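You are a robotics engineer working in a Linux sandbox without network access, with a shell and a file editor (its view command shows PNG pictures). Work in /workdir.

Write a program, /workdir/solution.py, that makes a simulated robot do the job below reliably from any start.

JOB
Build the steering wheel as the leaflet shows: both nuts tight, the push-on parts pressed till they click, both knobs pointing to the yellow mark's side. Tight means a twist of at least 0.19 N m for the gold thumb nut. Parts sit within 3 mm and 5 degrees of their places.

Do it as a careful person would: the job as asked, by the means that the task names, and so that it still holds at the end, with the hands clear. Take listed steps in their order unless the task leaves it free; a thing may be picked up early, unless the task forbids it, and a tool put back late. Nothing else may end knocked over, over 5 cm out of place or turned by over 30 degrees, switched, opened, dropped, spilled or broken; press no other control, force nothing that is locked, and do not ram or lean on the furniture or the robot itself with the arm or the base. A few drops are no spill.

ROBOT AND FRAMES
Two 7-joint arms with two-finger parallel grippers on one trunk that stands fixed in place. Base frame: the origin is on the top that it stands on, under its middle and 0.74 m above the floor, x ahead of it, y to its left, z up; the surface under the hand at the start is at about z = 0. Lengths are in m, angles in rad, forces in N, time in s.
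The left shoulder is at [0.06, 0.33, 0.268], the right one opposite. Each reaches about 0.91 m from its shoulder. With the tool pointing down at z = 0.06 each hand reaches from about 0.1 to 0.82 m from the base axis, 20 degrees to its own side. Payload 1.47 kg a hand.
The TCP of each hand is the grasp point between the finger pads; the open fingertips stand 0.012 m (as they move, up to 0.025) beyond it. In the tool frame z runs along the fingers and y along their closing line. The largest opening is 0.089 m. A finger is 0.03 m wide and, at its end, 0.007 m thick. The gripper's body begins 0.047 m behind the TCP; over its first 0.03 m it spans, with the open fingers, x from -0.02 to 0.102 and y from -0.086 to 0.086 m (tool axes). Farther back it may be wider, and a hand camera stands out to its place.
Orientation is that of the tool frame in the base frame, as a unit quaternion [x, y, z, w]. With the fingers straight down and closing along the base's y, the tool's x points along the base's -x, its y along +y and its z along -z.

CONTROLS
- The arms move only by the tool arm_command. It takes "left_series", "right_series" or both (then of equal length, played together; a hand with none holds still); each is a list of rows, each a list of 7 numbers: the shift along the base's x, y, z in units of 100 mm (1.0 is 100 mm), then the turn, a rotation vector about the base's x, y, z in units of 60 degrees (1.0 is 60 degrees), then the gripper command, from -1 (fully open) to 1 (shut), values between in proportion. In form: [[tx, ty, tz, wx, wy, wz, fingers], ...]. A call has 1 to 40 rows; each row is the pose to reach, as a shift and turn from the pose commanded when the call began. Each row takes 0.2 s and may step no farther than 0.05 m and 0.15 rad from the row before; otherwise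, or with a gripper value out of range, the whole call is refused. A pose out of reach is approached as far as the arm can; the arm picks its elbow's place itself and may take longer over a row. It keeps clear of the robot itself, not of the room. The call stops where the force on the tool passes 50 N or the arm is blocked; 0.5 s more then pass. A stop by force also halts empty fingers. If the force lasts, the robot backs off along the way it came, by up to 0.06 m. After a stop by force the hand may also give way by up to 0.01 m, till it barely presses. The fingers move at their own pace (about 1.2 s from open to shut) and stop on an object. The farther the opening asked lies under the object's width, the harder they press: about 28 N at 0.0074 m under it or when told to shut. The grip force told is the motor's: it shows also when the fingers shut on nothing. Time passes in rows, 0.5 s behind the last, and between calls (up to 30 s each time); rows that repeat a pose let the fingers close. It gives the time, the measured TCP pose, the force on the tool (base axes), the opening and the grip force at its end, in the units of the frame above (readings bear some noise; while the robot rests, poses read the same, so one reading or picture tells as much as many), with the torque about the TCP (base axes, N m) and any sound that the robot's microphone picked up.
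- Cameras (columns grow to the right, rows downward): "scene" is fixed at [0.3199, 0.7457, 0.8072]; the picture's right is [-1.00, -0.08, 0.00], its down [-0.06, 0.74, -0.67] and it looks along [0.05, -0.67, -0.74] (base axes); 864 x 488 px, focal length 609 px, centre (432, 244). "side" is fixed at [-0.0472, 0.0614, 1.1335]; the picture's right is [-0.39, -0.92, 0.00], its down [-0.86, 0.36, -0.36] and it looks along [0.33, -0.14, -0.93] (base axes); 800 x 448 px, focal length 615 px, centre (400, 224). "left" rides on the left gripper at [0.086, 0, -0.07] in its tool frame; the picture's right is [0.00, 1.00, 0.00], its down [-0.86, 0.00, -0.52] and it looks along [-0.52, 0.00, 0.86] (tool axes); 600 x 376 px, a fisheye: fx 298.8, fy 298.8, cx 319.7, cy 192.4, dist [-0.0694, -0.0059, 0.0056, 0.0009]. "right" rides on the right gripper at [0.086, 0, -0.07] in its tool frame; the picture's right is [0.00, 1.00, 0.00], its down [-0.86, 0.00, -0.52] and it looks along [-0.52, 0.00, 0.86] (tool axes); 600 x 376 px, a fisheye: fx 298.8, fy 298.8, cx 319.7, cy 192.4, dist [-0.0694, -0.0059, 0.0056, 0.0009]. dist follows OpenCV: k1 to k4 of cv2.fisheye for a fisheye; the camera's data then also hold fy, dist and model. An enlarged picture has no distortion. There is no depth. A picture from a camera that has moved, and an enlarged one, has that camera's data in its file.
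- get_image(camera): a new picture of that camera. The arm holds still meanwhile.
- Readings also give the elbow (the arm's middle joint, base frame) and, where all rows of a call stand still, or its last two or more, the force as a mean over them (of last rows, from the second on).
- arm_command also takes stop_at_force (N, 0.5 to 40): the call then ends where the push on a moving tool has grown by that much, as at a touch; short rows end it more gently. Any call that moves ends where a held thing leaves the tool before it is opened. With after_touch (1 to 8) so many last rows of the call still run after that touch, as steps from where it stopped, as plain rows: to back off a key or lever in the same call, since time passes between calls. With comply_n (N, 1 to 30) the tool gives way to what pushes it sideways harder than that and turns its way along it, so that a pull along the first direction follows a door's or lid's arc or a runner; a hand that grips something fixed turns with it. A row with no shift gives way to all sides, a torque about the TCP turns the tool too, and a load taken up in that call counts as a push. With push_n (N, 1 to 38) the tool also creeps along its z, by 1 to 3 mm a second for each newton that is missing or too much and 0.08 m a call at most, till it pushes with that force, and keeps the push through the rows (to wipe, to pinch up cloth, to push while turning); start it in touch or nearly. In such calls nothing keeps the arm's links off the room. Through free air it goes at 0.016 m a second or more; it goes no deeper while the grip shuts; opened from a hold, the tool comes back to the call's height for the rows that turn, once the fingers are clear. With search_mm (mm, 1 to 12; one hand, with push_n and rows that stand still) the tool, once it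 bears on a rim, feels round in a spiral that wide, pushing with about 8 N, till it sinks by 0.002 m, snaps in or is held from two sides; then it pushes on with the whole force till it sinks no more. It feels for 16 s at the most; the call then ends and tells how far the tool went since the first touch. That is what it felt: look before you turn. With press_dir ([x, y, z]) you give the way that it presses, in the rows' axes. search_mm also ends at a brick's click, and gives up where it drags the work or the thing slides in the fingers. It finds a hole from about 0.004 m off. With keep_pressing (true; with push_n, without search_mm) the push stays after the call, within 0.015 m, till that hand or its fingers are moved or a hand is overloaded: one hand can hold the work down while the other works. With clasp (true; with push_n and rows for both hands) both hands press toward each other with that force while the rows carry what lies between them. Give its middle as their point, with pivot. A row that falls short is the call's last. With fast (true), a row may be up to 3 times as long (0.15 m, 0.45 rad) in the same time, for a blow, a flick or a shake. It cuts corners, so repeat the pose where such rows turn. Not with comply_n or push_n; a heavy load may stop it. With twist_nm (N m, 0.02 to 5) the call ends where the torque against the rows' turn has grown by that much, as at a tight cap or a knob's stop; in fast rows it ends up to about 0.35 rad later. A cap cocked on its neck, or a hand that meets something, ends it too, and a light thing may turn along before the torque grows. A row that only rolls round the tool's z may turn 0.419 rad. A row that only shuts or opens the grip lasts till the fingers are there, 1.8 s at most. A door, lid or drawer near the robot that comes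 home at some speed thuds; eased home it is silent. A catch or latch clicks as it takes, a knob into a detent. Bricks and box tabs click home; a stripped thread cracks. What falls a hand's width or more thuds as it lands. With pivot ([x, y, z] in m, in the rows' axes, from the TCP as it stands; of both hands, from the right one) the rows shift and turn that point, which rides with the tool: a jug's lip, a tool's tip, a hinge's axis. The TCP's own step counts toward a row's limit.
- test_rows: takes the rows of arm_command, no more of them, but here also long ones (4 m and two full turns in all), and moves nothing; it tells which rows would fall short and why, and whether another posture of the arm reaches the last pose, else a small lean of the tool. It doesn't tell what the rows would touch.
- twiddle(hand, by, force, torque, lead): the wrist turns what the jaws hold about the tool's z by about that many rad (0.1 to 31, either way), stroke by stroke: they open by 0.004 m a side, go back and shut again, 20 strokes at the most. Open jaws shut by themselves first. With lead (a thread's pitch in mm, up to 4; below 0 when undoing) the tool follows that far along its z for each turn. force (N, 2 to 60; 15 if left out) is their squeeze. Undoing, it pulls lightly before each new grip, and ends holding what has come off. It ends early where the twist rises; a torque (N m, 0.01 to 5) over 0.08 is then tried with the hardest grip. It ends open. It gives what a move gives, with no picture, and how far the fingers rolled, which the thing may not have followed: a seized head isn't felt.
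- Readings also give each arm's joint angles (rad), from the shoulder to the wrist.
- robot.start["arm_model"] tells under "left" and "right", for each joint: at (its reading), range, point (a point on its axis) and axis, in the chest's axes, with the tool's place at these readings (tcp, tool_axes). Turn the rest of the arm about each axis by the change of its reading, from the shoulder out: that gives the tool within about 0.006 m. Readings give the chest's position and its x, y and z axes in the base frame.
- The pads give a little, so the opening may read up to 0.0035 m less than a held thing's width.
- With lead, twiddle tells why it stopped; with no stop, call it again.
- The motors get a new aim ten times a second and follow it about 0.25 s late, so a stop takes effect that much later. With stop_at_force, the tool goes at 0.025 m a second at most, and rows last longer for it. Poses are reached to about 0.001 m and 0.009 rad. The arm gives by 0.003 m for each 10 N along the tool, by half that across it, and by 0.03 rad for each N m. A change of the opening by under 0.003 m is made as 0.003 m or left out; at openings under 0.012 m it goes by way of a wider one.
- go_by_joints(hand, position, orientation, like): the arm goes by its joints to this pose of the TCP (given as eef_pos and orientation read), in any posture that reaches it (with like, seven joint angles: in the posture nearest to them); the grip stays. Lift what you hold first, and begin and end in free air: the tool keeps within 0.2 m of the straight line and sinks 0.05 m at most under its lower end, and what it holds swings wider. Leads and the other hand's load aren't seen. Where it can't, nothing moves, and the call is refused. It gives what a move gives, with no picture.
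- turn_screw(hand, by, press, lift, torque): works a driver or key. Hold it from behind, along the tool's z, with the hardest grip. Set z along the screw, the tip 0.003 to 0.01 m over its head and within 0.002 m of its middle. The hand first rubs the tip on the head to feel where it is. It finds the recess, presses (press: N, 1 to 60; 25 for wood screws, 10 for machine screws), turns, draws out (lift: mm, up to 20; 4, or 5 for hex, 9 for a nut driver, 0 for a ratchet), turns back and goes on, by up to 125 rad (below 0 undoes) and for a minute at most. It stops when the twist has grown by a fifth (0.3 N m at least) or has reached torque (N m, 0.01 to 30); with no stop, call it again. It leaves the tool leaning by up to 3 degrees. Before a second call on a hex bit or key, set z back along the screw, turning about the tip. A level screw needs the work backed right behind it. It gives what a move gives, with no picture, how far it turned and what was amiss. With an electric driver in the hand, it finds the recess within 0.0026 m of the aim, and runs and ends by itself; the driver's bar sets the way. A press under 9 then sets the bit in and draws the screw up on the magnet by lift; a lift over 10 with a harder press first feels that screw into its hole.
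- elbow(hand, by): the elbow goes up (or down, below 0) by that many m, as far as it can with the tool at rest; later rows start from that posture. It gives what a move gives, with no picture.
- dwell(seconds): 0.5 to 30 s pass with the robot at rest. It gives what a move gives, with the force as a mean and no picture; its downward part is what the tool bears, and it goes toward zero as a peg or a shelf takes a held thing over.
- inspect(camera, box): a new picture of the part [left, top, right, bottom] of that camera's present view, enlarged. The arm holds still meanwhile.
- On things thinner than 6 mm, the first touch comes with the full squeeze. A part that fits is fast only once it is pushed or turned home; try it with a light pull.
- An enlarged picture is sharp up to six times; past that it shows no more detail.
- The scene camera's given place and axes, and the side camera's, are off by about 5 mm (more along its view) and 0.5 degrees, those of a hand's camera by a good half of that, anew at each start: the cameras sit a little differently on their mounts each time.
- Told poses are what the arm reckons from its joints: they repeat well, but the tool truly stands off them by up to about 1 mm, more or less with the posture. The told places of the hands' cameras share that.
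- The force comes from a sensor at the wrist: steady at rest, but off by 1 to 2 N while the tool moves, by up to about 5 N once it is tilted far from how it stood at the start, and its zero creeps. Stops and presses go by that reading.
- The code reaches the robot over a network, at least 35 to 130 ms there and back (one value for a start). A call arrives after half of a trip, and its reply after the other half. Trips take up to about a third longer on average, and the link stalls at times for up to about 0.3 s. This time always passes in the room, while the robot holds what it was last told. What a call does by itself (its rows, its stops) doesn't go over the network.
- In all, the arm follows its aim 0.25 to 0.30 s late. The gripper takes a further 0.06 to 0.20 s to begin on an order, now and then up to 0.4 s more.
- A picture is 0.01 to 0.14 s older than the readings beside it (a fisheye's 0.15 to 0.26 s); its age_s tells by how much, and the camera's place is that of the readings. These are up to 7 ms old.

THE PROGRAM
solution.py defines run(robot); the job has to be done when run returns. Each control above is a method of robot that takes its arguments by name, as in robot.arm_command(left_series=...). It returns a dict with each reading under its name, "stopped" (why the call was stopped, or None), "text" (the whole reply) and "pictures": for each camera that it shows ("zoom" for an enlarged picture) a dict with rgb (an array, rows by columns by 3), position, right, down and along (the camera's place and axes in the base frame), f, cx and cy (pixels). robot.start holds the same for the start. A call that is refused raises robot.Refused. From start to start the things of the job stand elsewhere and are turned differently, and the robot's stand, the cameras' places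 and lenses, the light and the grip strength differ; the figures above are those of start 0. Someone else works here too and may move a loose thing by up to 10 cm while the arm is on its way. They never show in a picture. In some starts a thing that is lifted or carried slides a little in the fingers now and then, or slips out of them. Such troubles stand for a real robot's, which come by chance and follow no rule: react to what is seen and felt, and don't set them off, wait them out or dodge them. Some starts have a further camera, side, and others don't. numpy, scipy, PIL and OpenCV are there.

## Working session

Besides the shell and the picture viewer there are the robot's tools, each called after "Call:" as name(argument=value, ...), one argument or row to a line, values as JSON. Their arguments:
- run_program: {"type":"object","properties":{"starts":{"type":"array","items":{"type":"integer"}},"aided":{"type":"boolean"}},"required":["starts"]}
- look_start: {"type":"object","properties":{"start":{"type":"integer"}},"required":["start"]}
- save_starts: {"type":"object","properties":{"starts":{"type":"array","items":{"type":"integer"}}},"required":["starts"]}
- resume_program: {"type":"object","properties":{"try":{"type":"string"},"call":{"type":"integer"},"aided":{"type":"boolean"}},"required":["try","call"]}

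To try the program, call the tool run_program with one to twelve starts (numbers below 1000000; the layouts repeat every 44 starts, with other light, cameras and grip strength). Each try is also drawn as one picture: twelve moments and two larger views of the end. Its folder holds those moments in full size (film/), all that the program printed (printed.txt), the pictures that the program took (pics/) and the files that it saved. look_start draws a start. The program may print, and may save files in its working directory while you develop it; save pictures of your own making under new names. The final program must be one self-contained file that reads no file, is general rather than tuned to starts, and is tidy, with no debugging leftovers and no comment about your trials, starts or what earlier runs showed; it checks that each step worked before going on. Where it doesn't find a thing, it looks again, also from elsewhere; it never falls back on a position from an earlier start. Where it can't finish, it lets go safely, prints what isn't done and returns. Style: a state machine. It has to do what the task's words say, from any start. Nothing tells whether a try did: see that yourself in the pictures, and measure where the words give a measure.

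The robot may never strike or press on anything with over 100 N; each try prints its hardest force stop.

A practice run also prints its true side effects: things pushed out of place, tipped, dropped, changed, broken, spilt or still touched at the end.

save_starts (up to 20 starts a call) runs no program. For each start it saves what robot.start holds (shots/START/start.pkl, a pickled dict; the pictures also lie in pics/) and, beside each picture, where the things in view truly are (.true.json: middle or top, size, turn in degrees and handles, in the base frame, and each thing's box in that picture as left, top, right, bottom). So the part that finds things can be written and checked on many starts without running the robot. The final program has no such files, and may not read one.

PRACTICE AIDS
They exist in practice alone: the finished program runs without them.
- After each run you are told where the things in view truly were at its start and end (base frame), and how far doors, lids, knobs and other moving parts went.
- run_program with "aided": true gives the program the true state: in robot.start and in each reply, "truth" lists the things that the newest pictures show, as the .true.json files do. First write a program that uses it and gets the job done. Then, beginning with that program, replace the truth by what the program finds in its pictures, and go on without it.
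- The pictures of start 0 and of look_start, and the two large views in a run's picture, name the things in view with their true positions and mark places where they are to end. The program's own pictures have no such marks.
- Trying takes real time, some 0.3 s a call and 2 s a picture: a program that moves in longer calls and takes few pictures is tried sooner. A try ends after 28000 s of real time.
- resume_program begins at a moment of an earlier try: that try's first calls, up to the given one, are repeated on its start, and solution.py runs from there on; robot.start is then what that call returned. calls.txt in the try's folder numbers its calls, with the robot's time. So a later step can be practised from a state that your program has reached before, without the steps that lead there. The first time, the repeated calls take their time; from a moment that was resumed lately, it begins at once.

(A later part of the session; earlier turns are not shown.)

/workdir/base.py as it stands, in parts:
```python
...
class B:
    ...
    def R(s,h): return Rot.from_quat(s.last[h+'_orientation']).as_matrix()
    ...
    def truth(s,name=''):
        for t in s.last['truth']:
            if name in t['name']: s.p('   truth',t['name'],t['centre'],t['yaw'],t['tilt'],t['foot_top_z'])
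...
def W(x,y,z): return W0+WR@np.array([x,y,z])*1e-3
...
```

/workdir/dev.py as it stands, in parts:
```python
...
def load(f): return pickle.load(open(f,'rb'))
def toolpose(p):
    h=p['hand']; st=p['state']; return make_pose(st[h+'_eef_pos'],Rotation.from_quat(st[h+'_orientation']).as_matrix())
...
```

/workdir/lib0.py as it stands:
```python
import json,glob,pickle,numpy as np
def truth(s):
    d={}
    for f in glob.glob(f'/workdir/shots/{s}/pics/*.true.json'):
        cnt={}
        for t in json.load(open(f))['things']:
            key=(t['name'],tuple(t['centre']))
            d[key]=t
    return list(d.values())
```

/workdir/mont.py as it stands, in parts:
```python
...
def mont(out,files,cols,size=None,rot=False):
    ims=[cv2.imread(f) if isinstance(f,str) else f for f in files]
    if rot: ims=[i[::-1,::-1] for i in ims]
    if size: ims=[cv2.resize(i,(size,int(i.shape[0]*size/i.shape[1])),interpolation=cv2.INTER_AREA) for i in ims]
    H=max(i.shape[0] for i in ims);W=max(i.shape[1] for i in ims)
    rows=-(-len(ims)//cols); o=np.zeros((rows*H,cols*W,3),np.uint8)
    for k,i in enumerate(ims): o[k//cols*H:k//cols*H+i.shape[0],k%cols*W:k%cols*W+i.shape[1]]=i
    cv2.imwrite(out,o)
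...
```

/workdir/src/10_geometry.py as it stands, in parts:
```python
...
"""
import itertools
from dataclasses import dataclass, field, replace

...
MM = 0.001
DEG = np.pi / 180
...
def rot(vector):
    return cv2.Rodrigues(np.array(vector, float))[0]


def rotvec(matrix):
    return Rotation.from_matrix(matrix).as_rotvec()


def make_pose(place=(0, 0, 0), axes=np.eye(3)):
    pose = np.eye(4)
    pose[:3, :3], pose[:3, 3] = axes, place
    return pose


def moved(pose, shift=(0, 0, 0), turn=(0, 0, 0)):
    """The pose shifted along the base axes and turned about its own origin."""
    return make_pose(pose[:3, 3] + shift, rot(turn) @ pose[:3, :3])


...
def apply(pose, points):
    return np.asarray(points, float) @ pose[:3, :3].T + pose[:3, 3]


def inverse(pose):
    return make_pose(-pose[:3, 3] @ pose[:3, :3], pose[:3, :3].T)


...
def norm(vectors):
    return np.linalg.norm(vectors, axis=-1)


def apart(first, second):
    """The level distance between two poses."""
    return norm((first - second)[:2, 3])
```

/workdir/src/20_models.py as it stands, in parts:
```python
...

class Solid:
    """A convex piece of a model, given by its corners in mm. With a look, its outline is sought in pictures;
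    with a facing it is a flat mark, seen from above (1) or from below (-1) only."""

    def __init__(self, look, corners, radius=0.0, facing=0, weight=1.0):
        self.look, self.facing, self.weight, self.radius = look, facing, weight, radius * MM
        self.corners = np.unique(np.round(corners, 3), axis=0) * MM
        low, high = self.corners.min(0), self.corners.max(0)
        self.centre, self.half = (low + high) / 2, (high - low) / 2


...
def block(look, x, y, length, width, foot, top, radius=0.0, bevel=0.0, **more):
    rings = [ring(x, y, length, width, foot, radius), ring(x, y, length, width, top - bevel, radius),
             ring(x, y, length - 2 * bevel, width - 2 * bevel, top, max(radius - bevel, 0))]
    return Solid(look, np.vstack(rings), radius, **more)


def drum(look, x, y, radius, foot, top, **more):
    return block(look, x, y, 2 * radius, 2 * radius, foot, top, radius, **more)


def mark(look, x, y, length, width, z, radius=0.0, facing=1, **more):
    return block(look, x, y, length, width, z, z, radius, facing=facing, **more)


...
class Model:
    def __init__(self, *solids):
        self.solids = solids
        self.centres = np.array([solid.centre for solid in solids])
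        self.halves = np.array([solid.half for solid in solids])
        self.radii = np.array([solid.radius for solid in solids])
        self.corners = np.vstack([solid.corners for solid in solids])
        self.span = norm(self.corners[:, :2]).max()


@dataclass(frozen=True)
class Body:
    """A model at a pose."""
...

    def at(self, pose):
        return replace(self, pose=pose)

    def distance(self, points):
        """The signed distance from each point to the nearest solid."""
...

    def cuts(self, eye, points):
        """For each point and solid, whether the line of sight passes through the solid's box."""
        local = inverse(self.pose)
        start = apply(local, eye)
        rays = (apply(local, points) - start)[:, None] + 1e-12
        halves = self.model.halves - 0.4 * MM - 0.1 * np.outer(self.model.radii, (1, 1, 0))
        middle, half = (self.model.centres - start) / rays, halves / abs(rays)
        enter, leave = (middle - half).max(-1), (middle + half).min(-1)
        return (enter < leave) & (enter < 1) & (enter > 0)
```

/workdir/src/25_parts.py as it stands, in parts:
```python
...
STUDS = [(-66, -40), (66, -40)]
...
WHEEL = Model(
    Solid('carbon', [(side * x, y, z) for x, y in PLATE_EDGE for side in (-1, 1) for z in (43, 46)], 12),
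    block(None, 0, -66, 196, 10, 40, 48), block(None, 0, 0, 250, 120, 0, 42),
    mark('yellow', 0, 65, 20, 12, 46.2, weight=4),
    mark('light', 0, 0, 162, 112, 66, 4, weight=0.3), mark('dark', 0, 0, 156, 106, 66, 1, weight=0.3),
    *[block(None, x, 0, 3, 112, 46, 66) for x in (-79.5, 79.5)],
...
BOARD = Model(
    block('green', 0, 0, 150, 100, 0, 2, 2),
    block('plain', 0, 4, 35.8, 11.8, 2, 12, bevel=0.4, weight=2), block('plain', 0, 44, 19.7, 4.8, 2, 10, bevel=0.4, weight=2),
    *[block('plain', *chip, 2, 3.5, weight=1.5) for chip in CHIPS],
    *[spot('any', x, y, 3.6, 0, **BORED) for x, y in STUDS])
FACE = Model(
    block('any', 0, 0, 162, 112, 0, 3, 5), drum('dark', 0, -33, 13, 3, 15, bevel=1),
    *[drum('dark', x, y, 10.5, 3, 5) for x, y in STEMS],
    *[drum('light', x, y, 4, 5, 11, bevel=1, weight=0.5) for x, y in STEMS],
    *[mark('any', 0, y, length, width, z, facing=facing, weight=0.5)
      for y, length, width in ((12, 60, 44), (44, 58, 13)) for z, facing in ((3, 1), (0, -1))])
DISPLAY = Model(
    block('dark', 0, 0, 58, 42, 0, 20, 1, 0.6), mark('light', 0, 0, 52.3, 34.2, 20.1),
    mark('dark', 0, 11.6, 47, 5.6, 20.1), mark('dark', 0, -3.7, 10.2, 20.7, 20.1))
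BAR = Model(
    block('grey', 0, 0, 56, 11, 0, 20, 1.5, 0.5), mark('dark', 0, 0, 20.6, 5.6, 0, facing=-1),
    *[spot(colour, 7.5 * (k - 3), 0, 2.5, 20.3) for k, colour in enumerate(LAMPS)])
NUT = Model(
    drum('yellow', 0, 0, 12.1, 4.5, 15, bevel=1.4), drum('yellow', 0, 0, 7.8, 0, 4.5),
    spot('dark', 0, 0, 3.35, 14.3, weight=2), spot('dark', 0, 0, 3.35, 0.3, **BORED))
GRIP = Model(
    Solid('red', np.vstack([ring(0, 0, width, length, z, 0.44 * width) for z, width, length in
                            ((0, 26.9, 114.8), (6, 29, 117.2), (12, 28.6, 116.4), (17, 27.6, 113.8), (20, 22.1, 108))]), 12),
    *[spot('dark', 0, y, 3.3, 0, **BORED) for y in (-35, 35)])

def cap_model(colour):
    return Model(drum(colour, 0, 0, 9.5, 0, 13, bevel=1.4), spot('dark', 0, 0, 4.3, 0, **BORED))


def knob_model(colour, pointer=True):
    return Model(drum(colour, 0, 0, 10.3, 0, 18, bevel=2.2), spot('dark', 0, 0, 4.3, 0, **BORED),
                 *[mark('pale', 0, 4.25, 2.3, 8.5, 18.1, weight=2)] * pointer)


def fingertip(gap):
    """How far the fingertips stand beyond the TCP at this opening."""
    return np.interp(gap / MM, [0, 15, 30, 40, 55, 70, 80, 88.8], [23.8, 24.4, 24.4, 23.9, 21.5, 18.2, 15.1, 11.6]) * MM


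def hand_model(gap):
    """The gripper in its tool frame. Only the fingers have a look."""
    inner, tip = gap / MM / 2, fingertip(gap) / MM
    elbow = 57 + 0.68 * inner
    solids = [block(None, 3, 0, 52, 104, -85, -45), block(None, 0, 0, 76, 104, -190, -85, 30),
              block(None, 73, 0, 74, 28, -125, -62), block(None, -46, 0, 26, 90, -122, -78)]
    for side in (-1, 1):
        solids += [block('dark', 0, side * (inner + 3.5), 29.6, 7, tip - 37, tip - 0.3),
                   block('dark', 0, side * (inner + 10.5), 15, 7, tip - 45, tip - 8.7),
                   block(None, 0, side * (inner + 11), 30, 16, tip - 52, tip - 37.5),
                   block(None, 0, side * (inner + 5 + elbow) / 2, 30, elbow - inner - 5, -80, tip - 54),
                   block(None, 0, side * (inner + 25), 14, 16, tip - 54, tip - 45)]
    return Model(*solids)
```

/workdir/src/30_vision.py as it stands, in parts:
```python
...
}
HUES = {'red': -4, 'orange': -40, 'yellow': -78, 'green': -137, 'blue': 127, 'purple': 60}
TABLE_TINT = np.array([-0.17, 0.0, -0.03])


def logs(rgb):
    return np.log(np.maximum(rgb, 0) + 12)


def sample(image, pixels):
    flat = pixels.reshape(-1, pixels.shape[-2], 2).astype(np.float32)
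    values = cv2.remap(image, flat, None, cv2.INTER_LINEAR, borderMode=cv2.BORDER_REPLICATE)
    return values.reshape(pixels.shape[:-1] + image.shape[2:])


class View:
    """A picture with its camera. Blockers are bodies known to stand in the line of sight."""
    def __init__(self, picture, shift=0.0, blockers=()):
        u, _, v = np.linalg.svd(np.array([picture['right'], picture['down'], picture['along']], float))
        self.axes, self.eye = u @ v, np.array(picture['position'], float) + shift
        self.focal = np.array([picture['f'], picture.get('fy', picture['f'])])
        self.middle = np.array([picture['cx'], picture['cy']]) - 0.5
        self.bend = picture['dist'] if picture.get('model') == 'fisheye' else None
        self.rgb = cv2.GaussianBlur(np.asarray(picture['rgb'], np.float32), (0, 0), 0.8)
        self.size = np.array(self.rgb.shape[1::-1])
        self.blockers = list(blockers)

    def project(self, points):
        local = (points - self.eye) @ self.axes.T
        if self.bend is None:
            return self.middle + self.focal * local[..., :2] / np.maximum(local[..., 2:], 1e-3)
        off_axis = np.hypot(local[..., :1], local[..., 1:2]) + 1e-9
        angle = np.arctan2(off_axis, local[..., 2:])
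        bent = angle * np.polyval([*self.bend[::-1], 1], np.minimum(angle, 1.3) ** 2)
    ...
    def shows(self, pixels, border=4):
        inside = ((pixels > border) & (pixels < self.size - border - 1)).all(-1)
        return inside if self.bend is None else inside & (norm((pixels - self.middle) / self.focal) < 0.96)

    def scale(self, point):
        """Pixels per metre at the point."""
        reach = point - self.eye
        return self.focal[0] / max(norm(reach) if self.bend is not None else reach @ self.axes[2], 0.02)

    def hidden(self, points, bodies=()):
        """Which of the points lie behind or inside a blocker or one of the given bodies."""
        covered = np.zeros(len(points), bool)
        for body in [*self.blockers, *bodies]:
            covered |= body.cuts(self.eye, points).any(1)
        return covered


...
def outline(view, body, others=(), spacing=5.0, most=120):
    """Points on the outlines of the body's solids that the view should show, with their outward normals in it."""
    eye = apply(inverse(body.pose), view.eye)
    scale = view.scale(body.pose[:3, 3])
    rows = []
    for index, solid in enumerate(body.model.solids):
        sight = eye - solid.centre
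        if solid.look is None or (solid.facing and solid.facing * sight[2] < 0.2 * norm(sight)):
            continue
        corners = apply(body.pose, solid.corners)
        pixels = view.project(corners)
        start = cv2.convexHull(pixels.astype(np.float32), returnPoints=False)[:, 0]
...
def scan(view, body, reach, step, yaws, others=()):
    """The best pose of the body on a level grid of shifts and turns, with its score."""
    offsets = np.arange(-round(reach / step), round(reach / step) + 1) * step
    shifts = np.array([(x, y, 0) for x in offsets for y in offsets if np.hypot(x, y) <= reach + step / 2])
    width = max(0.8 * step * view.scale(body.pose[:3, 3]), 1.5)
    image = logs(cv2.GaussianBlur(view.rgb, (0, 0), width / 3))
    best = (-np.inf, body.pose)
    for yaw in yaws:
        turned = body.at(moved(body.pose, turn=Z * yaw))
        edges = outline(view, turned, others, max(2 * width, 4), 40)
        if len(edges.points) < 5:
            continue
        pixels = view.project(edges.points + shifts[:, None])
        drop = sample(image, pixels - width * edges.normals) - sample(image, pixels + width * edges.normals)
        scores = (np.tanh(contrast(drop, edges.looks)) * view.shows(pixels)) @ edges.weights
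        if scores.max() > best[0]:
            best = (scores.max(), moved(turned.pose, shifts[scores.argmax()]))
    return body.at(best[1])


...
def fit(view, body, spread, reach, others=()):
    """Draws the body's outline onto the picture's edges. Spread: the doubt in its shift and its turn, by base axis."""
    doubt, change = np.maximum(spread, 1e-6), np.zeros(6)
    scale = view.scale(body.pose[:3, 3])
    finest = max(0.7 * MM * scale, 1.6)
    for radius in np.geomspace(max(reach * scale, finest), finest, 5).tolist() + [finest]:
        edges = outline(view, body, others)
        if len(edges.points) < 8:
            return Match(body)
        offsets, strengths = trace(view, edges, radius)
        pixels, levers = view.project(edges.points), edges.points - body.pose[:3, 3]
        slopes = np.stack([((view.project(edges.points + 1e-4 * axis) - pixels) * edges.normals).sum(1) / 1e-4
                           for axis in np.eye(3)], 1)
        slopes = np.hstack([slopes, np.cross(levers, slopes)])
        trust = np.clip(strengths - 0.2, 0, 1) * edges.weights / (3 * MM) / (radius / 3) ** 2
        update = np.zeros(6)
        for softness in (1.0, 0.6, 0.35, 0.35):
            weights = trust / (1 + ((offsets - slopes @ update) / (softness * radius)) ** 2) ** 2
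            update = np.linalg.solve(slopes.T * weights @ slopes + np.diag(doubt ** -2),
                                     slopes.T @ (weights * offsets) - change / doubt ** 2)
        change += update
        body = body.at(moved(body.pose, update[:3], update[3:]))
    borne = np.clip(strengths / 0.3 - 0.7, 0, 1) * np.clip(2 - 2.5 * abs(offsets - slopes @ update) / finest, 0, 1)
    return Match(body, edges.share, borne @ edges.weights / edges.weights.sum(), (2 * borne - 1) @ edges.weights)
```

```bash
cd /workdir && python3 - <<'E'
import re
p='src/10_geometry.py'; s=open(p).read()
s=s.replace("import itertools\n","import functools\nimport itertools\n")
s=s.replace('''def moved(pose, shift=(0, 0, 0), turn=(0, 0, 0)):
    """The pose shifted along the base axes and turned about its own origin."""
    return make_pose(pose[:3, 3] + shift, rot(turn) @ pose[:3, :3])
''','''def moved(pose, shift=(0, 0, 0), turn=(0, 0, 0), pivot=None):
    """The pose turned about the pivot, or else its own origin, and shifted; both go by the base axes."""
    turning, pivot = rot(turn), pose[:3, 3] if pivot is None else pivot
    return make_pose(pivot + turning @ (pose[:3, 3] - pivot) + shift, turning @ pose[:3, :3])
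''')
s=s.replace('''def apart(first, second):
    """The level distance between two poses."""
    return norm((first - second)[:2, 3])
''','''def unit(vector):
    return vector / norm(vector)


def apart(first, second):
    """The level distance between two poses."""
    return norm((first - second)[:2, 3])


def angle_between(first, last):
    return norm(rotvec(last[:3, :3] @ first[:3, :3].T))
''')
open(p,'w').write(s)

p='src/20_models.py'; s=open(p).read()
s=s.replace('''        self.span = norm(self.corners[:, :2]).max()
''','''        self.low, self.high = self.corners.min(0), self.corners.max(0)
        self.middle = (self.low + self.high) / 2
        self.span = norm(self.corners - self.middle).max()

    @functools.cached_property
    def skin(self):
        """Points all over the solids' surfaces."""
        points = []
        for solid in self.solids:
            counts = np.clip(np.ceil(solid.half / (3.5 * MM)), 1, 6).astype(int) + 1
            grid = np.array(list(itertools.product(*[np.linspace(-1, 1, count) for count in counts])))
            grid = grid[abs(grid).max(1) == 1] * solid.half
            core = np.clip(grid[:, :2], solid.radius - solid.half[:2], solid.half[:2] - solid.radius)
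            rim = grid[:, :2] - core
            grid[:, :2] = core + rim * np.minimum(1, solid.radius / (norm(rim)[:, None] + 1e-9))
            points.append(grid + solid.centre)
        return np.unique(np.vstack(points), axis=0)

    def resting(self, axes, place):
        """The pose with these axes, the middle over the place and the lowest corner at its height."""
        pose = make_pose(place - axes @ self.middle, axes)
        return moved(pose, Z * (place[2] - apply(pose, self.corners)[:, 2].min()))
''')
s=s.replace('''    def at(self, pose):
        return replace(self, pose=pose)
''','''    @property
    def middle(self):
        return apply(self.pose, self.model.middle)

    @property
    def tilt(self):
        return np.arccos(np.clip(self.pose[2, 2], -1, 1))

    def at(self, pose):
        return replace(self, pose=pose)

    def moved(self, shift=(0, 0, 0), turn=(0, 0, 0)):
        return self.at(moved(self.pose, shift, turn, self.middle))
''')
s=s.replace('''    def cuts(self, eye, points):''','''    def clearance(self, balls):
        """The least room between the solids and balls (rows of x, y, z, radius), if any come near."""
        local, margin = apply(inverse(self.pose), balls[:, :3]), balls[:, 3:] + AMPLE
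        near = balls[((local > self.model.low - margin) & (local < self.model.high + margin)).all(1)]
        return np.min(self.distance(near[:, :3]) - near[:, 3], initial=AMPLE) if len(near) else AMPLE

    def cuts(self, eye, points):''')
s=s.replace("class Solid:","AMPLE = 12 * MM\n\n\nclass Solid:").replace("shapes\n\nAMPLE","shapes\n\nAMPLE")
open(p,'w').write(s)

p='src/25_parts.py'; s=open(p).read()
s=s.replace('''def cap_model(colour):''','''LEAFLET = Model(mark('paper', 0, 162, 420, 324, 0), block(None, 0, 160, 436, 350, -170, 8))
LEAFLET_SLOPE = 55 * DEG
STAND = Model(
    *[drum(None, 60, y, 64, 0, 12) for y in (-330, 330)], *[drum(None, 60, y, 52, 0, 200) for y in (-330, 330)],
    *[block(None, 0, y, 70, 60, 0, 90) for y in (-330, 330)], *[drum(None, 60, y, 75, 190, 330) for y in (-330, 330)],
    drum(None, 0, 0, 52, 0, 85), block(None, -30, 0, 206, 66, 80, 115), block(None, -130, 0, 200, 70, 110, 900))


def cap_model(colour):''').replace("35)])\n\n\nLEAFLET","35)])\nLEAFLET")
s=s.replace('''def hand_model(gap):
    """The gripper in its tool frame. Only the fingers have a look."""
    inner, tip = gap / MM / 2, fingertip(gap) / MM
''','''def hand_model(gap):
    """The gripper in its tool frame. Only the fingers have a look."""
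    return opened_hand(round(gap / MM / 2, 1))


@functools.lru_cache(maxsize=None)
def opened_hand(inner):
    tip = fingertip(2 * inner * MM) / MM
''')
open(p,'w').write(s)

p='src/30_vision.py'; s=open(p).read()
s=s.replace("turned = body.at(moved(body.pose, turn=Z * yaw))","turned = body.moved(turn=Z * yaw)")
s=s.replace("levers = view.project(edges.points), edges.points - body.pose[:3, 3]","levers = view.project(edges.points), edges.points - body.middle")
s=s.replace("body = body.at(moved(body.pose, update[:3], update[3:]))","body = body.moved(update[:3], update[3:])")
s=s.replace("view.scale(body.pose[:3, 3])","view.scale(body.middle)")
s=s.replace("""HUES = {'red': -4, 'orange': -40, 'yellow': -78, 'green': -137, 'blue': 127, 'purple': 60}
TABLE_TINT = np.array([-0.17, 0.0, -0.03])
""","")
s=s.replace("    image = logs(cv2.GaussianBlur(view.rgb, (0, 0), width / 3))\n","    image = view.softened(round(width))\n")
s=s.replace('''        self.blockers = list(blockers)
''','''        self.blockers = list(blockers)
        self.soft = {}

    def softened(self, width):
        if width not in self.soft:
            self.soft[width] = logs(cv2.GaussianBlur(self.rgb, (0, 0), width / 3))
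        return self.soft[width]
''')
s=s.replace('''    def hidden(self, points, bodies=()):''','''    def silhouette(self, bodies, margin=0.0):
        """A mask of the pixels that the blockers and the given bodies cover, widened by the margin."""
        mask = np.zeros(self.size[::-1], np.uint8)
        for body in [*self.blockers, *bodies]:
            for solid in body.model.solids:
                corners = apply(body.pose, solid.corners)
                if ((corners - self.eye) @ self.axes[2]).min() > 0.01 and (solid.look or body in self.blockers):
                    halfway = (corners[:, None] + corners[::max(len(corners) // 8, 1)]).reshape(-1, 3) / 2
                    hull = cv2.convexHull(np.int32(self.project(np.vstack([corners, halfway]))))
                    cv2.fillConvexPoly(mask, hull, 1)
                    cv2.polylines(mask, [hull], True, 1, int(2 * margin * self.scale(corners[0])) + 2)
        return mask

    def hidden(self, points, bodies=()):''')
open(p,'w').write(s)
p='src/20_models.py'; s=open(p).read()
s=s.replace("@dataclass(frozen=True)\nclass Body","@dataclass(frozen=True, eq=False)\nclass Body")
open(p,'w').write(s)
E
cat > src/28_kinds.py <<'E'
# ---------------------------------------------------------------- the parts and the leaflet's steps

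@dataclass(frozen=True)
class Pinch:
    """The feature that the fingers take, in mm and in the part's own frame."""
    middle: tuple
    width: float
    patch: tuple                # how far its faces reach from the middle: along the pads, and upward
    tips: tuple                 # heights for the fingertips while the part is set in, the best first
    closing: float = None       # the heading of the closing line; None on a round part
    ledge: float = 0.0          # the fingers stay this far above the part's foot


@dataclass(frozen=True, eq=False)
class Kind:
    name: str
    model: Model
    tint: tuple                 # brightness, red and blue against the table, as logarithms
    blob: float                 # about half its breadth in mm
    rests: tuple                # the turns from upright that it can lie in
    period: float               # the turn after which it fits its seat again; 0 for any
    pinch: Pinch
    seats: tuple                # its places on the wheel in mm
    foot: float                 # the height of its foot in mm when it is home,
    rim: float                  # and when it stands on its seat's rim instead
    fastening: str


UPRIGHT = (np.zeros(3),)
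ROUND_RESTS = (*UPRIGHT, X * np.pi / 2, X * np.pi)
BOX_RESTS = (*ROUND_RESTS, X * -np.pi / 2)
FULL, HALF = 2 * np.pi, np.pi


def cap_kind(colour, tint, seat):
    return Kind(f'{colour} cap', cap_model(colour), tint, 10, ROUND_RESTS, 0,
                Pinch((0, 0, 6), 19, (0, 5.5), (3.5, 5.5)), (seat,), 71, 77, 'press')


def knob_kind(colour, tint, seat):
    return Kind(f'{colour} knob', knob_model(colour), tint, 11, ROUND_RESTS, FULL,
                Pinch((0, 0, 8), 20, (0, 7.5), (4.5, 7)), (seat,), 71, 77, 'press')


KINDS = [
    Kind('circuit board', BOARD, (-0.71, -0.39, -0.37), 50, UPRIGHT, FULL,
         Pinch((0, 4, 7), 11.9, (17, 4.5), (3.5,), np.pi / 2, 2), ((0, 0),), 50, 75, 'lay'),
    Kind('light bar', BAR, (-0.19, 0.18, 0.04), 12, BOX_RESTS, HALF,
         Pinch((0, 0, 10), 56, (5, 9.5), (7, 10, 13.5), 0), ((0, 44),), 52, 60, 'press'),
    Kind('display', DISPLAY, (-0.5, 0.12, -0.05), 24, (*BOX_RESTS, Y * np.pi / 2, Y * -np.pi / 2), FULL,
         Pinch((0, 0, 10), 58, (20, 9.5), (7, 10, 12.5), 0), ((0, 12),), 52, 62, 'press'),
    Kind('face plate', FACE, (-0.1, 0.14, 0.01), 56, UPRIGHT, FULL,
         Pinch((0, -33, 9), 26, (0, 5.5), (4.5,), np.pi / 2, 3), ((0, 0),), 66, 75, 'lay'),
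    Kind('thumb nut', NUT, (-0.3, 0.38, -0.73), 12, ROUND_RESTS, 0,
         Pinch((0, 0, 9.5), 23.2, (0, 4.5), (7.5,)), tuple(STUDS), 69, 75, 'screw'),
    knob_kind('orange', (-0.22, 0.66, -0.5), (-35, -33)),
    knob_kind('purple', (-0.27, 0.46, 0.54), (35, -33)),
    cap_kind('red', (-0.55, 1.19, -0.04), (-58, 36)),
    cap_kind('yellow', (0.0, 0.33, -0.95), (-58, 0)),
    cap_kind('green', (-0.48, -0.32, -0.42), (58, 36)),
    cap_kind('blue', (-0.4, -0.18, 0.49), (58, 0)),
    Kind('hand grip', GRIP, (-0.79, 1.18, -0.03), 18, (*UPRIGHT, Y * np.pi / 2, Y * np.pi), HALF,
         Pinch((0, 0, 9), 28.5, (45, 7), (4, 7), 0), ((-118, 0), (118, 0)), 46, 54, 'press'),
]
BOARD_KIND, FACE_KIND = KINDS[0], KINDS[3]


E
cat > src/40_finding.py <<'E'
# ---------------------------------------------------------------- finding things

CELL = 2.5 * MM
FLOOR = np.stack([*np.meshgrid(np.arange(-0.15, 0.95, CELL), np.arange(-0.9, 0.9, CELL), indexing='ij')], -1)
TINT_WEIGHTS = np.array([0.3, 1, 1], np.float32)
ON_TABLE = np.array([8 * MM, 8 * MM, 1.2 * MM, 0.3 * DEG, 0.3 * DEG, 8 * DEG])


def tints(rgb):
    red, green, blue = np.moveaxis(logs(rgb), -1, 0)
    return np.stack([(red + green + blue) / 3, red - green, blue - green], -1)


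def blur(cells, width):
    """A Gaussian blur over a plan of the table; a wide one is done on a coarser grid."""
    cells, shrink = cells.astype(np.float32), max(int(width / CELL / 3), 1)
    small = cv2.resize(cells, None, fx=1 / shrink, fy=1 / shrink, interpolation=cv2.INTER_AREA)
    return cv2.resize(cv2.GaussianBlur(small, (0, 0), width / CELL / shrink), cells.shape[1::-1])


class Plan:
    """A wide picture laid flat at a height: where it shows bare table, and how the rest differs from that."""

    def __init__(self, view, height=6 * MM):
        self.view, self.points = view, np.dstack([FLOOR, np.full(FLOOR.shape[:2], height)])
        self.pixels = view.project(self.points)
        sight = self.points - view.eye
        self.seen = view.shows(self.pixels) & (norm(sight[..., :2]) < -1.6 * sight[..., 2])
        self.seen &= sample(view.silhouette((), 1 * MM), self.pixels) == 0
        tint = tints(sample(view.rgb, self.pixels))
        hue = blur(tint[..., 1:], 3 * MM)
        central = self.seen & (abs(FLOOR - (0.3, 0)) < (0.22, 0.55)).all(-1)
        table = np.median(hue[central], 0) if central.any() else np.zeros(2)
        for tolerance in (0.12, 0.08, 0.06):
            self.bare = self.seen & (norm(hue - table) < tolerance)
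            table = np.median(hue[self.bare & central], 0) if (self.bare & central).any() else table
        self.bare = cv2.morphologyEx(self.bare.astype(np.uint8), cv2.MORPH_OPEN, np.ones((5, 5))) > 0
        self.nearness = blur(self.bare, 50 * MM)
        self.tint = tint - blur(tint * self.bare[..., None], 50 * MM) / (self.nearness[..., None] + 1e-4)

    def leads(self, tint, blob, known=(), count=3):
        """The places most like a blob of this tint and half breadth, with their scores, the known bodies left out."""
        key = np.float32(tint) * TINT_WEIGHTS
        along = self.tint @ (key * TINT_WEIGHTS) / (key @ key)
        across = norm(self.tint * TINT_WEIGHTS - along[..., None] * key) / norm(key)
        usable = self.seen & (self.nearness > 0.1) & (sample(self.view.silhouette(known, 3 * MM), self.pixels) == 0)
        like = np.clip(np.minimum(along, 2.5 - along).clip(None, 1) - across, 0, 1) * usable
        score = blur(like, 0.6 * blob) - blur(like, 1.8 * blob)
        found = []
        for _ in range(count):
            peak = np.unravel_index(score.argmax(), score.shape)
            if score[peak] < 0.06:
                break
            found.append((float(score[peak]), self.points[peak]))
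            score[norm(FLOOR - FLOOR[peak]) < 1.8 * blob] = 0
        return found


E
cat > t_leads.py <<'E'
from dev import *
import time,collections
NAMES={'circuit board':'board','light bar':'light bar','display':'display','face plate':'face','thumb nut':'nut','orange knob':'orange','purple knob':'purple','red cap':'red button','yellow cap':'yellow','green cap':'green button','blue cap':'blue','hand grip':'grip'}
def wide(p):
    h=p['hand']; return View(p,blockers=[Body(hand_model(p['state'][h+'_finger_gap']),toolpose(p))])
def tbody(t,k):
    ax=rot(Z*t['yaw']*DEG)@rot(X*t['tilt']*DEG); return Body(k.model,k.model.resting(ax,np.array([*t['centre'][:2],0])))
def twheel(T):
    t=[t for t in T if 'wheel' in t['name']][0]; R=rot(Z*t['yaw']*DEG); return Body(WHEEL,make_pose(np.array([*t['centre'][:2],0])-R@Y*0.002,R))
def tleaf(T):
    L=[t for t in T if 'leaflet' in t['name']]
    if not L: return None
    t=L[0]; R=rot(Z*t['yaw']*DEG); return Body(LEAFLET,make_pose(np.array([*t['centre'][:2],0])-R@Y*0.096,R@rot(X*LEAFLET_SLOPE)))
if __name__=='__main__':
  st=collections.defaultdict(list); fp=collections.defaultdict(list)
  for s in(0,3,7,9,10,19,21,23,25,28,31,32):
    T=truth(s); W=twheel(T); Lf=tleaf(T)
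    things=[(k,tbody(t,k)) for k in KINDS for t in T if NAMES[k.name] in t['name']]
    for f in sorted(glob.glob(f'runs/019_start{s}/s?[lr]*.pkl')):
        v=wide(load(f)); t0=time.time(); P=Plan(v); t1=time.time()
        L=P.leads((-.76,.19,.02),0.07,count=2); c=W.middle
        if v.shows(v.project(c),40): st['wheel'].append(([i for i,(sc,p) in enumerate(L) if norm((p-c)[:2])<0.09]+[9])[0])
        for k in KINDS:
            known=[W,Lf]+[b for kk,b in things if kk.model.span>k.model.span*1.3 ]
            L=P.leads(k.tint,k.blob*MM,known,6); mine=[b for kk,b in things if kk is k]
            for b in mine:
                c=b.middle; i=np.unravel_index(norm(FLOOR-c[:2]).argmin(),FLOOR.shape[:2])
                if not P.seen[i] or v.hidden(c[None],[W,Lf])[0]: continue
                hit=[(i,sc,norm((p-c)[:2])) for i,(sc,p) in enumerate(L) if norm((p-c)[:2])<max(.015,k.model.span*.7)]
                st[k.name].append(hit[0] if hit else (9,0,0))
                if not hit: print('miss',f,k.name,c,v.project(c))
            fp[k.name]+=[sc for sc,p in L if all(norm((p-b.middle)[:2])>kk.model.span+0.005 for kk,b in things)]
  print(t1-t0,time.time()-t1,st.pop('wheel'))
  for k,v in st.items():
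    v=np.array(v); ok=v[:,0]<9; print(k,len(v),'rank',np.bincount(v[:,0].astype(int)),'score',np.percentile(v[ok,1],[2,10,50]),'err',np.percentile(v[ok,2],[50,90,100])*1e3,'fp',len(fp[k]),np.percentile(fp[k]+[0],[50,90,100]))
E
time python3 t_leads.py
```

```text
miss runs/019_start0/s2right.pkl display [0.18 0.23 0.01] [517.82  82.19]
miss runs/019_start3/s1left.pkl thumb nut [ 0.26 -0.16  0.01] [90.57 40.23]
miss runs/019_start3/s2left.pkl display [0.54 0.26 0.01] [229.68 301.84]
miss runs/019_start3/s2left.pkl blue cap [ 0.31 -0.25  0.01] [ 47.9  183.13]
miss runs/019_start7/s0left.pkl display [ 0.45 -0.    0.01] [245.54 248.73]
miss runs/019_start7/s0right.pkl display [ 0.45 -0.    0.01] [545.58 251.84]
miss runs/019_start7/s1right.pkl orange knob [ 0.84 -0.19  0.01] [424.85 329.84]
miss runs/019_start7/s2left.pkl display [ 0.45 -0.    0.01] [136.54 278.23]
miss runs/019_start7/s2right.pkl display [ 0.45 -0.    0.01] [416.73 267.18]
miss runs/019_start9/s0left.pkl display [0.17 0.3  0.01] [432.91  80.43]
miss runs/019_start9/s0left.pkl red cap [ 0.47 -0.07  0.01] [212.71 261.72]
miss runs/019_start9/s0right.pkl thumb nut [0.16 0.11 0.01] [582.67 130.  ]
miss runs/019_start9/s2left.pkl display [0.17 0.3  0.01] [242.27  89.32]
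miss runs/019_start10/s1left.pkl thumb nut [ 0.29 -0.19  0.01] [82.89 58.72]
miss runs/019_start10/s2left.pkl thumb nut [0.54 0.09 0.01] [154.37 291.74]
miss runs/019_start10/s2right.pkl red cap [ 0.67 -0.27  0.01] [250.42 331.75]
miss runs/019_start19/s2left.pkl yellow cap [ 0.34 -0.21  0.01] [ 55.47 196.32]
miss runs/019_start21/s0left.pkl display [0.16 0.01 0.01] [249.07  71.34]
miss runs/019_start21/s2left.pkl display [0.16 0.01 0.01] [106.89 105.61]
miss runs/019_start21/s2left.pkl thumb nut [ 0.33 -0.1   0.01] [ 78.48 190.19]
miss runs/019_start23/s0left.pkl display [0.21 0.04 0.01] [266.88 100.51]
miss runs/019_start23/s0left.pkl thumb nut [ 0.48 -0.16  0.01] [169.25 261.64]
miss runs/019_start23/s0left.pkl green cap [ 0.26 -0.41  0.01] [ 72.56 151.09]
miss runs/019_start23/s1left.pkl face plate [ 0.42 -0.35  0.01] [ 44.36 127.29]
miss runs/019_start23/s2left.pkl display [0.21 0.04 0.01] [114.18 127.44]
miss runs/019_start23/s2left.pkl thumb nut [ 0.26 -0.21  0.01] [ 51.06 159.74]
miss runs/019_start23/s2left.pkl blue cap [ 0.2  -0.27  0.01] [ 40.24 138.74]
miss runs/019_start25/s0left.pkl display [0.17 0.29 0.01] [428.95  78.69]
miss runs/019_start28/s2left.pkl display [0.17 0.03 0.01] [112.12 110.04]
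miss runs/019_start31/s0right.pkl circuit board [0.35 0.2  0.01] [593.09 208.54]
miss runs/019_start31/s1left.pkl blue cap [ 0.27 -0.2   0.01] [78.87 51.71]
miss runs/019_start32/s0left.pkl face plate [ 0.19 -0.53  0.01] [ 47.78 126.82]
miss runs/019_start32/s2left.pkl display [0.41 0.24 0.01] [213.47 236.09]
0.10790467262268066 0.7943100929260254 [0, 0, 0, 0, 0, 0, 0, 0, 1, 0, 0, 0, 0, 0, 1, 0, 1, 0, 0, 0, 0, 0, 0, 0, 0, 0, 0, 0, 0, 0, 0, 0, 0, 0, 1, 0, 0, 0, 0, 0, 0, 0, 0, 0, 0, 0, 0, 0, 0, 0, 0, 0, 1, 0, 0, 0, 0, 1, 0, 0, 0, 0, 0, 0, 0, 0]
circuit board 53 rank [52  0  0  0  0  0  0  0  0  1] score [0.22 0.3  0.43] err [32.5  44.89 57.87] fp 0 [0. 0. 0.]
light bar 47 rank [43  4] score [0.37 0.42 0.49] err [ 8.54 14.16 19.29] fp 328 [0.27 0.35 0.49]
display 50 rank [ 5  7  9  4  9  1  0  0  0 15] score [0.09 0.1  0.14] err [12.38 20.76 24.19] fp 331 [0.14 0.25 0.35]
face plate 51 rank [30 11  8  0  0  0  0  0  0  2] score [0.15 0.22 0.29] err [43.9  54.41 61.07] fp 263 [0.14 0.27 0.49]
thumb nut 119 rank [62 45  5  0  0  0  0  0  0  7] score [0.31 0.41 0.53] err [ 4.61 10.62 15.  ] fp 146 [0.12 0.26 0.31]
orange knob 45 rank [44  0  0  0  0  0  0  0  0  1] score [0.39 0.4  0.47] err [ 4.27  8.75 12.66] fp 174 [0.18 0.3  0.39]
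purple knob 41 rank [41] score [0.31 0.46 0.51] err [3.54 8.14 9.55] fp 48 [0.07 0.12 0.2 ]
red cap 47 rank [45  0  0  0  0  0  0  0  0  2] score [0.28 0.34 0.49] err [ 4.61  8.73 10.74] fp 225 [0.07 0.08 0.12]
yellow cap 58 rank [47  5  4  1  0  0  0  0  0  1] score [0.17 0.29 0.52] err [ 4.61  9.2  12.75] fp 51 [0.1  0.14 0.17]
green cap 49 rank [48  0  0  0  0  0  0  0  0  1] score [0.15 0.25 0.48] err [ 5.05  8.78 14.71] fp 1 [0.03 0.06 0.06]
blue cap 51 rank [48  0  0  0  0  0  0  0  0  3] score [0.22 0.35 0.51] err [ 5.16  8.15 10.98] fp 18 [0.08 0.15 0.24]
hand grip 87 rank [55 17 12  2  1] score [0.48 0.51 0.53] err [31.99 36.46 40.8 ] fp 75 [0.08 0.1  0.18]
real	1m9.074s
user	0m58.457s
sys	0m1.814s
```

```bash
cd /workdir && python3 - <<'E'
p='src/40_finding.py'; s=open(p).read()
a=s.index("    def leads(")
s=s[:a]+'''    def leads(self, tint, blob, span, known=(), count=3):
        """The middles of the patches most like a thing of this tint and size, with their scores."""
        usable = self.seen & ~self.bare & (self.nearness > 0.1)
        usable &= sample(self.view.silhouette(known, 3 * MM), self.pixels) == 0
        key, shade = np.float32(tint) * TINT_WEIGHTS, blur(self.tint, min(0.25 * blob, 6 * MM))[usable] * TINT_WEIGHTS
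        along = shade @ key / (key @ key)
        across = norm(shade - along[:, None] * key) / norm(key)
        like = np.zeros(usable.shape)
        like[usable] = np.clip(np.minimum(along, 2.5 - along).clip(None, 1) - across, 0, 1)
        score = (blur(like, 0.6 * blob) - blur(like, 1.8 * blob))[usable]
        points, like, found = self.points[usable], like[usable] + 1e-6, []
        while len(found) < count and score.max(initial=0) > 0.08:
            peak = middle = points[score.argmax()]
            for _ in range(4):
                near = norm(points - middle) < span
                middle = like[near] @ points[near] / like[near].sum()
            found.append((score.max(), middle))
            score[(norm(points - middle) < span + blob / 2) | (norm(points - peak) < blob)] = 0
        return found


'''
open(p,'w').write(s)
p='src/25_parts.py'; s=open(p).read()
open(p,'w').write(s)
p='t_leads.py'; s=open(p).read()
s=s.replace("toolpose(p))])","toolpose(p)),Body(STAND,np.eye(4))])").replace("0.07,count=2","0.07,WHEEL.span,count=2").replace("k.blob*MM,known","k.blob*MM,k.model.span,known")
open(p,'w').write(s)
E
time python3 t_leads.py
```

```text
miss runs/019_start3/s1left.pkl thumb nut [ 0.26 -0.16  0.01] [90.57 40.23]
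miss runs/019_start3/s2left.pkl blue cap [ 0.31 -0.25  0.01] [ 47.9  183.13]
miss runs/019_start7/s0right.pkl display [ 0.45 -0.    0.01] [545.58 251.84]
miss runs/019_start7/s1right.pkl orange knob [ 0.84 -0.19  0.01] [424.85 329.84]
miss runs/019_start9/s0left.pkl red cap [ 0.47 -0.07  0.01] [212.71 261.72]
miss runs/019_start9/s0right.pkl thumb nut [0.16 0.11 0.01] [582.67 130.  ]
miss runs/019_start10/s1left.pkl thumb nut [ 0.29 -0.19  0.01] [82.89 58.72]
miss runs/019_start10/s2left.pkl thumb nut [0.54 0.09 0.01] [154.37 291.74]
miss runs/019_start19/s2left.pkl yellow cap [ 0.34 -0.21  0.01] [ 55.47 196.32]
miss runs/019_start21/s2left.pkl thumb nut [ 0.33 -0.1   0.01] [ 78.48 190.19]
miss runs/019_start23/s0left.pkl thumb nut [ 0.48 -0.16  0.01] [169.25 261.64]
miss runs/019_start23/s0left.pkl green cap [ 0.26 -0.41  0.01] [ 72.56 151.09]
miss runs/019_start23/s1left.pkl face plate [ 0.42 -0.35  0.01] [ 44.36 127.29]
miss runs/019_start23/s2left.pkl thumb nut [ 0.26 -0.21  0.01] [ 51.06 159.74]
miss runs/019_start23/s2left.pkl blue cap [ 0.2  -0.27  0.01] [ 40.24 138.74]
miss runs/019_start31/s0right.pkl circuit board [0.35 0.2  0.01] [593.09 208.54]
miss runs/019_start31/s1left.pkl blue cap [ 0.27 -0.2   0.01] [78.87 51.71]
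0.10536050796508789 0.370957612991333 [0, 0, 0, 0, 0, 0, 0, 0, 0, 0, 0, 0, 0, 0, 0, 0, 1, 0, 0, 0, 0, 0, 0, 0, 0, 0, 0, 0, 0, 0, 0, 0, 0, 0, 1, 0, 0, 0, 0, 0, 0, 0, 0, 0, 0, 0, 0, 0, 0, 0, 0, 0, 0, 0, 0, 0, 0, 1, 0, 0, 0, 0, 0, 0, 0, 0]
circuit board 53 rank [52  0  0  0  0  0  0  0  0  1] score [0.21 0.29 0.42] err [ 9.21 30.5  56.08] fp 0 [0. 0. 0.]
light bar 47 rank [45  2] score [0.36 0.41 0.48] err [ 3.57 10.24 18.33] fp 366 [0.24 0.33 0.49]
display 50 rank [26 12  3  2  3  3  0  0  0  1] score [0.13 0.15 0.2 ] err [ 7.06 11.74 17.77] fp 313 [0.14 0.22 0.33]
face plate 51 rank [49  0  0  1  0  0  0  0  0  1] score [0.19 0.23 0.33] err [ 6.82 27.85 46.15] fp 161 [0.13 0.22 0.32]
thumb nut 119 rank [61 43  8  0  0  0  0  0  0  7] score [0.29 0.39 0.5 ] err [ 4.45 10.63 14.46] fp 118 [0.12 0.26 0.3 ]
orange knob 45 rank [44  0  0  0  0  0  0  0  0  1] score [0.37 0.38 0.48] err [ 4.57  7.86 12.18] fp 156 [0.17 0.29 0.38]
purple knob 41 rank [41] score [0.31 0.46 0.51] err [3.31 8.69 9.74] fp 2 [0.09 0.09 0.09]
red cap 47 rank [45  1  0  0  0  0  0  0  0  1] score [0.19 0.31 0.45] err [ 4.94  9.18 14.34] fp 32 [0.08 0.09 0.1 ]
yellow cap 58 rank [46  4  6  1  0  0  0  0  0  1] score [0.16 0.28 0.49] err [ 4.24  9.01 12.84] fp 27 [0.12 0.15 0.16]
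green cap 48 rank [47  0  0  0  0  0  0  0  0  1] score [0.15 0.26 0.44] err [ 4.61  8.25 11.61] fp 0 [0. 0. 0.]
blue cap 51 rank [48  0  0  0  0  0  0  0  0  3] score [0.21 0.33 0.48] err [ 4.61  7.81 10.3 ] fp 7 [0.12 0.21 0.23]
hand grip 86 rank [57 29] score [0.46 0.48 0.51] err [ 5.27 17.01 31.84] fp 67 [0.09 0.1  0.25]
real	0m36.939s
user	0m32.649s
sys	0m1.532s
```

```bash
cd /workdir && cat > t_table.py <<'E'
from t_leads import *
out=[]
for s in(0,3,7,9,10,19,21,23,25,28,31,32):
    T=truth(s); W=twheel(T); Lf=tleaf(T); acc=np.zeros(FLOOR.shape[:2])
    for i,f in enumerate(sorted(glob.glob(f'runs/019_start{s}/s?[lr]*.pkl'))):
        P=Plan(wide(load(f)),0); acc+=P.bare
        if i in(1,5):
            q=apply(inverse(W.pose),P.points[acc>0]); print(s,i,np.percentile(q[:,0],[.1,99.9]),np.percentile(q[:,1],[.1,99.9]),end='   ')
    print(W.pose[:2,3],[round(float(max(abs(apply(inverse(W.pose),t['centre'])[0]) for t in T)),2)])
    im=cv2.cvtColor((np.minimum(acc,3)*80).astype(np.uint8),cv2.COLOR_GRAY2BGR)[::-1,::-1].copy(); cv2.putText(im,str(s),(5,30),0,1,(0,0,255),2); out.append(im)
mont('v/a.png',out,4,450)
E
python3 t_table.py
```

```text
0 1 [-0.64  0.65] [-0.4   0.32]   0 5 [-0.64  0.65] [-0.41  0.42]   [ 0.38 -0.07] [0.41]
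3 1 [-0.65  0.65] [-0.41  0.31]   3 5 [-0.65  0.65] [-0.41  0.41]   [ 0.38 -0.07] [0.45]
7 1 [-0.64  0.63] [-0.43  0.41]   7 5 [-0.64  0.65] [-0.43  0.42]   [ 0.39 -0.13] [0.49]
9 1 [-0.64  0.65] [-0.36  0.37]   9 5 [-0.64  0.65] [-0.36  0.42]   [0.33 0.13] [0.48]
10 1 [-0.64  0.65] [-0.41  0.31]   10 5 [-0.64  0.65] [-0.41  0.41]   [ 0.38 -0.02] [0.46]
19 1 [-0.65  0.65] [-0.41  0.3 ]   19 5 [-0.65  0.66] [-0.41  0.42]   [ 0.38 -0.02] [0.47]
21 1 [-0.65  0.65] [-0.36  0.37]   21 5 [-0.65  0.65] [-0.36  0.42]   [0.33 0.08] [0.42]
23 1 [-0.64  0.64] [-0.4   0.32]   23 5 [-0.65  0.64] [-0.4   0.41]   [ 0.38 -0.07] [0.5]
25 1 [-0.65  0.65] [-0.4   0.31]   25 5 [-0.65  0.65] [-0.4   0.42]   [0.38 0.03] [0.43]
28 1 [-0.64  0.65] [-0.42  0.3 ]   28 5 [-0.65  0.65] [-0.42  0.41]   [ 0.38 -0.17] [0.46]
31 1 [-0.65  0.65] [-0.36  0.36]   31 5 [-0.65  0.65] [-0.36  0.42]   [ 0.33 -0.02] [0.46]
32 1 [-0.65  0.65] [-0.36  0.35]   32 5 [-0.65  0.65] [-0.36  0.41]   [ 0.33 -0.12] [0.49]
```

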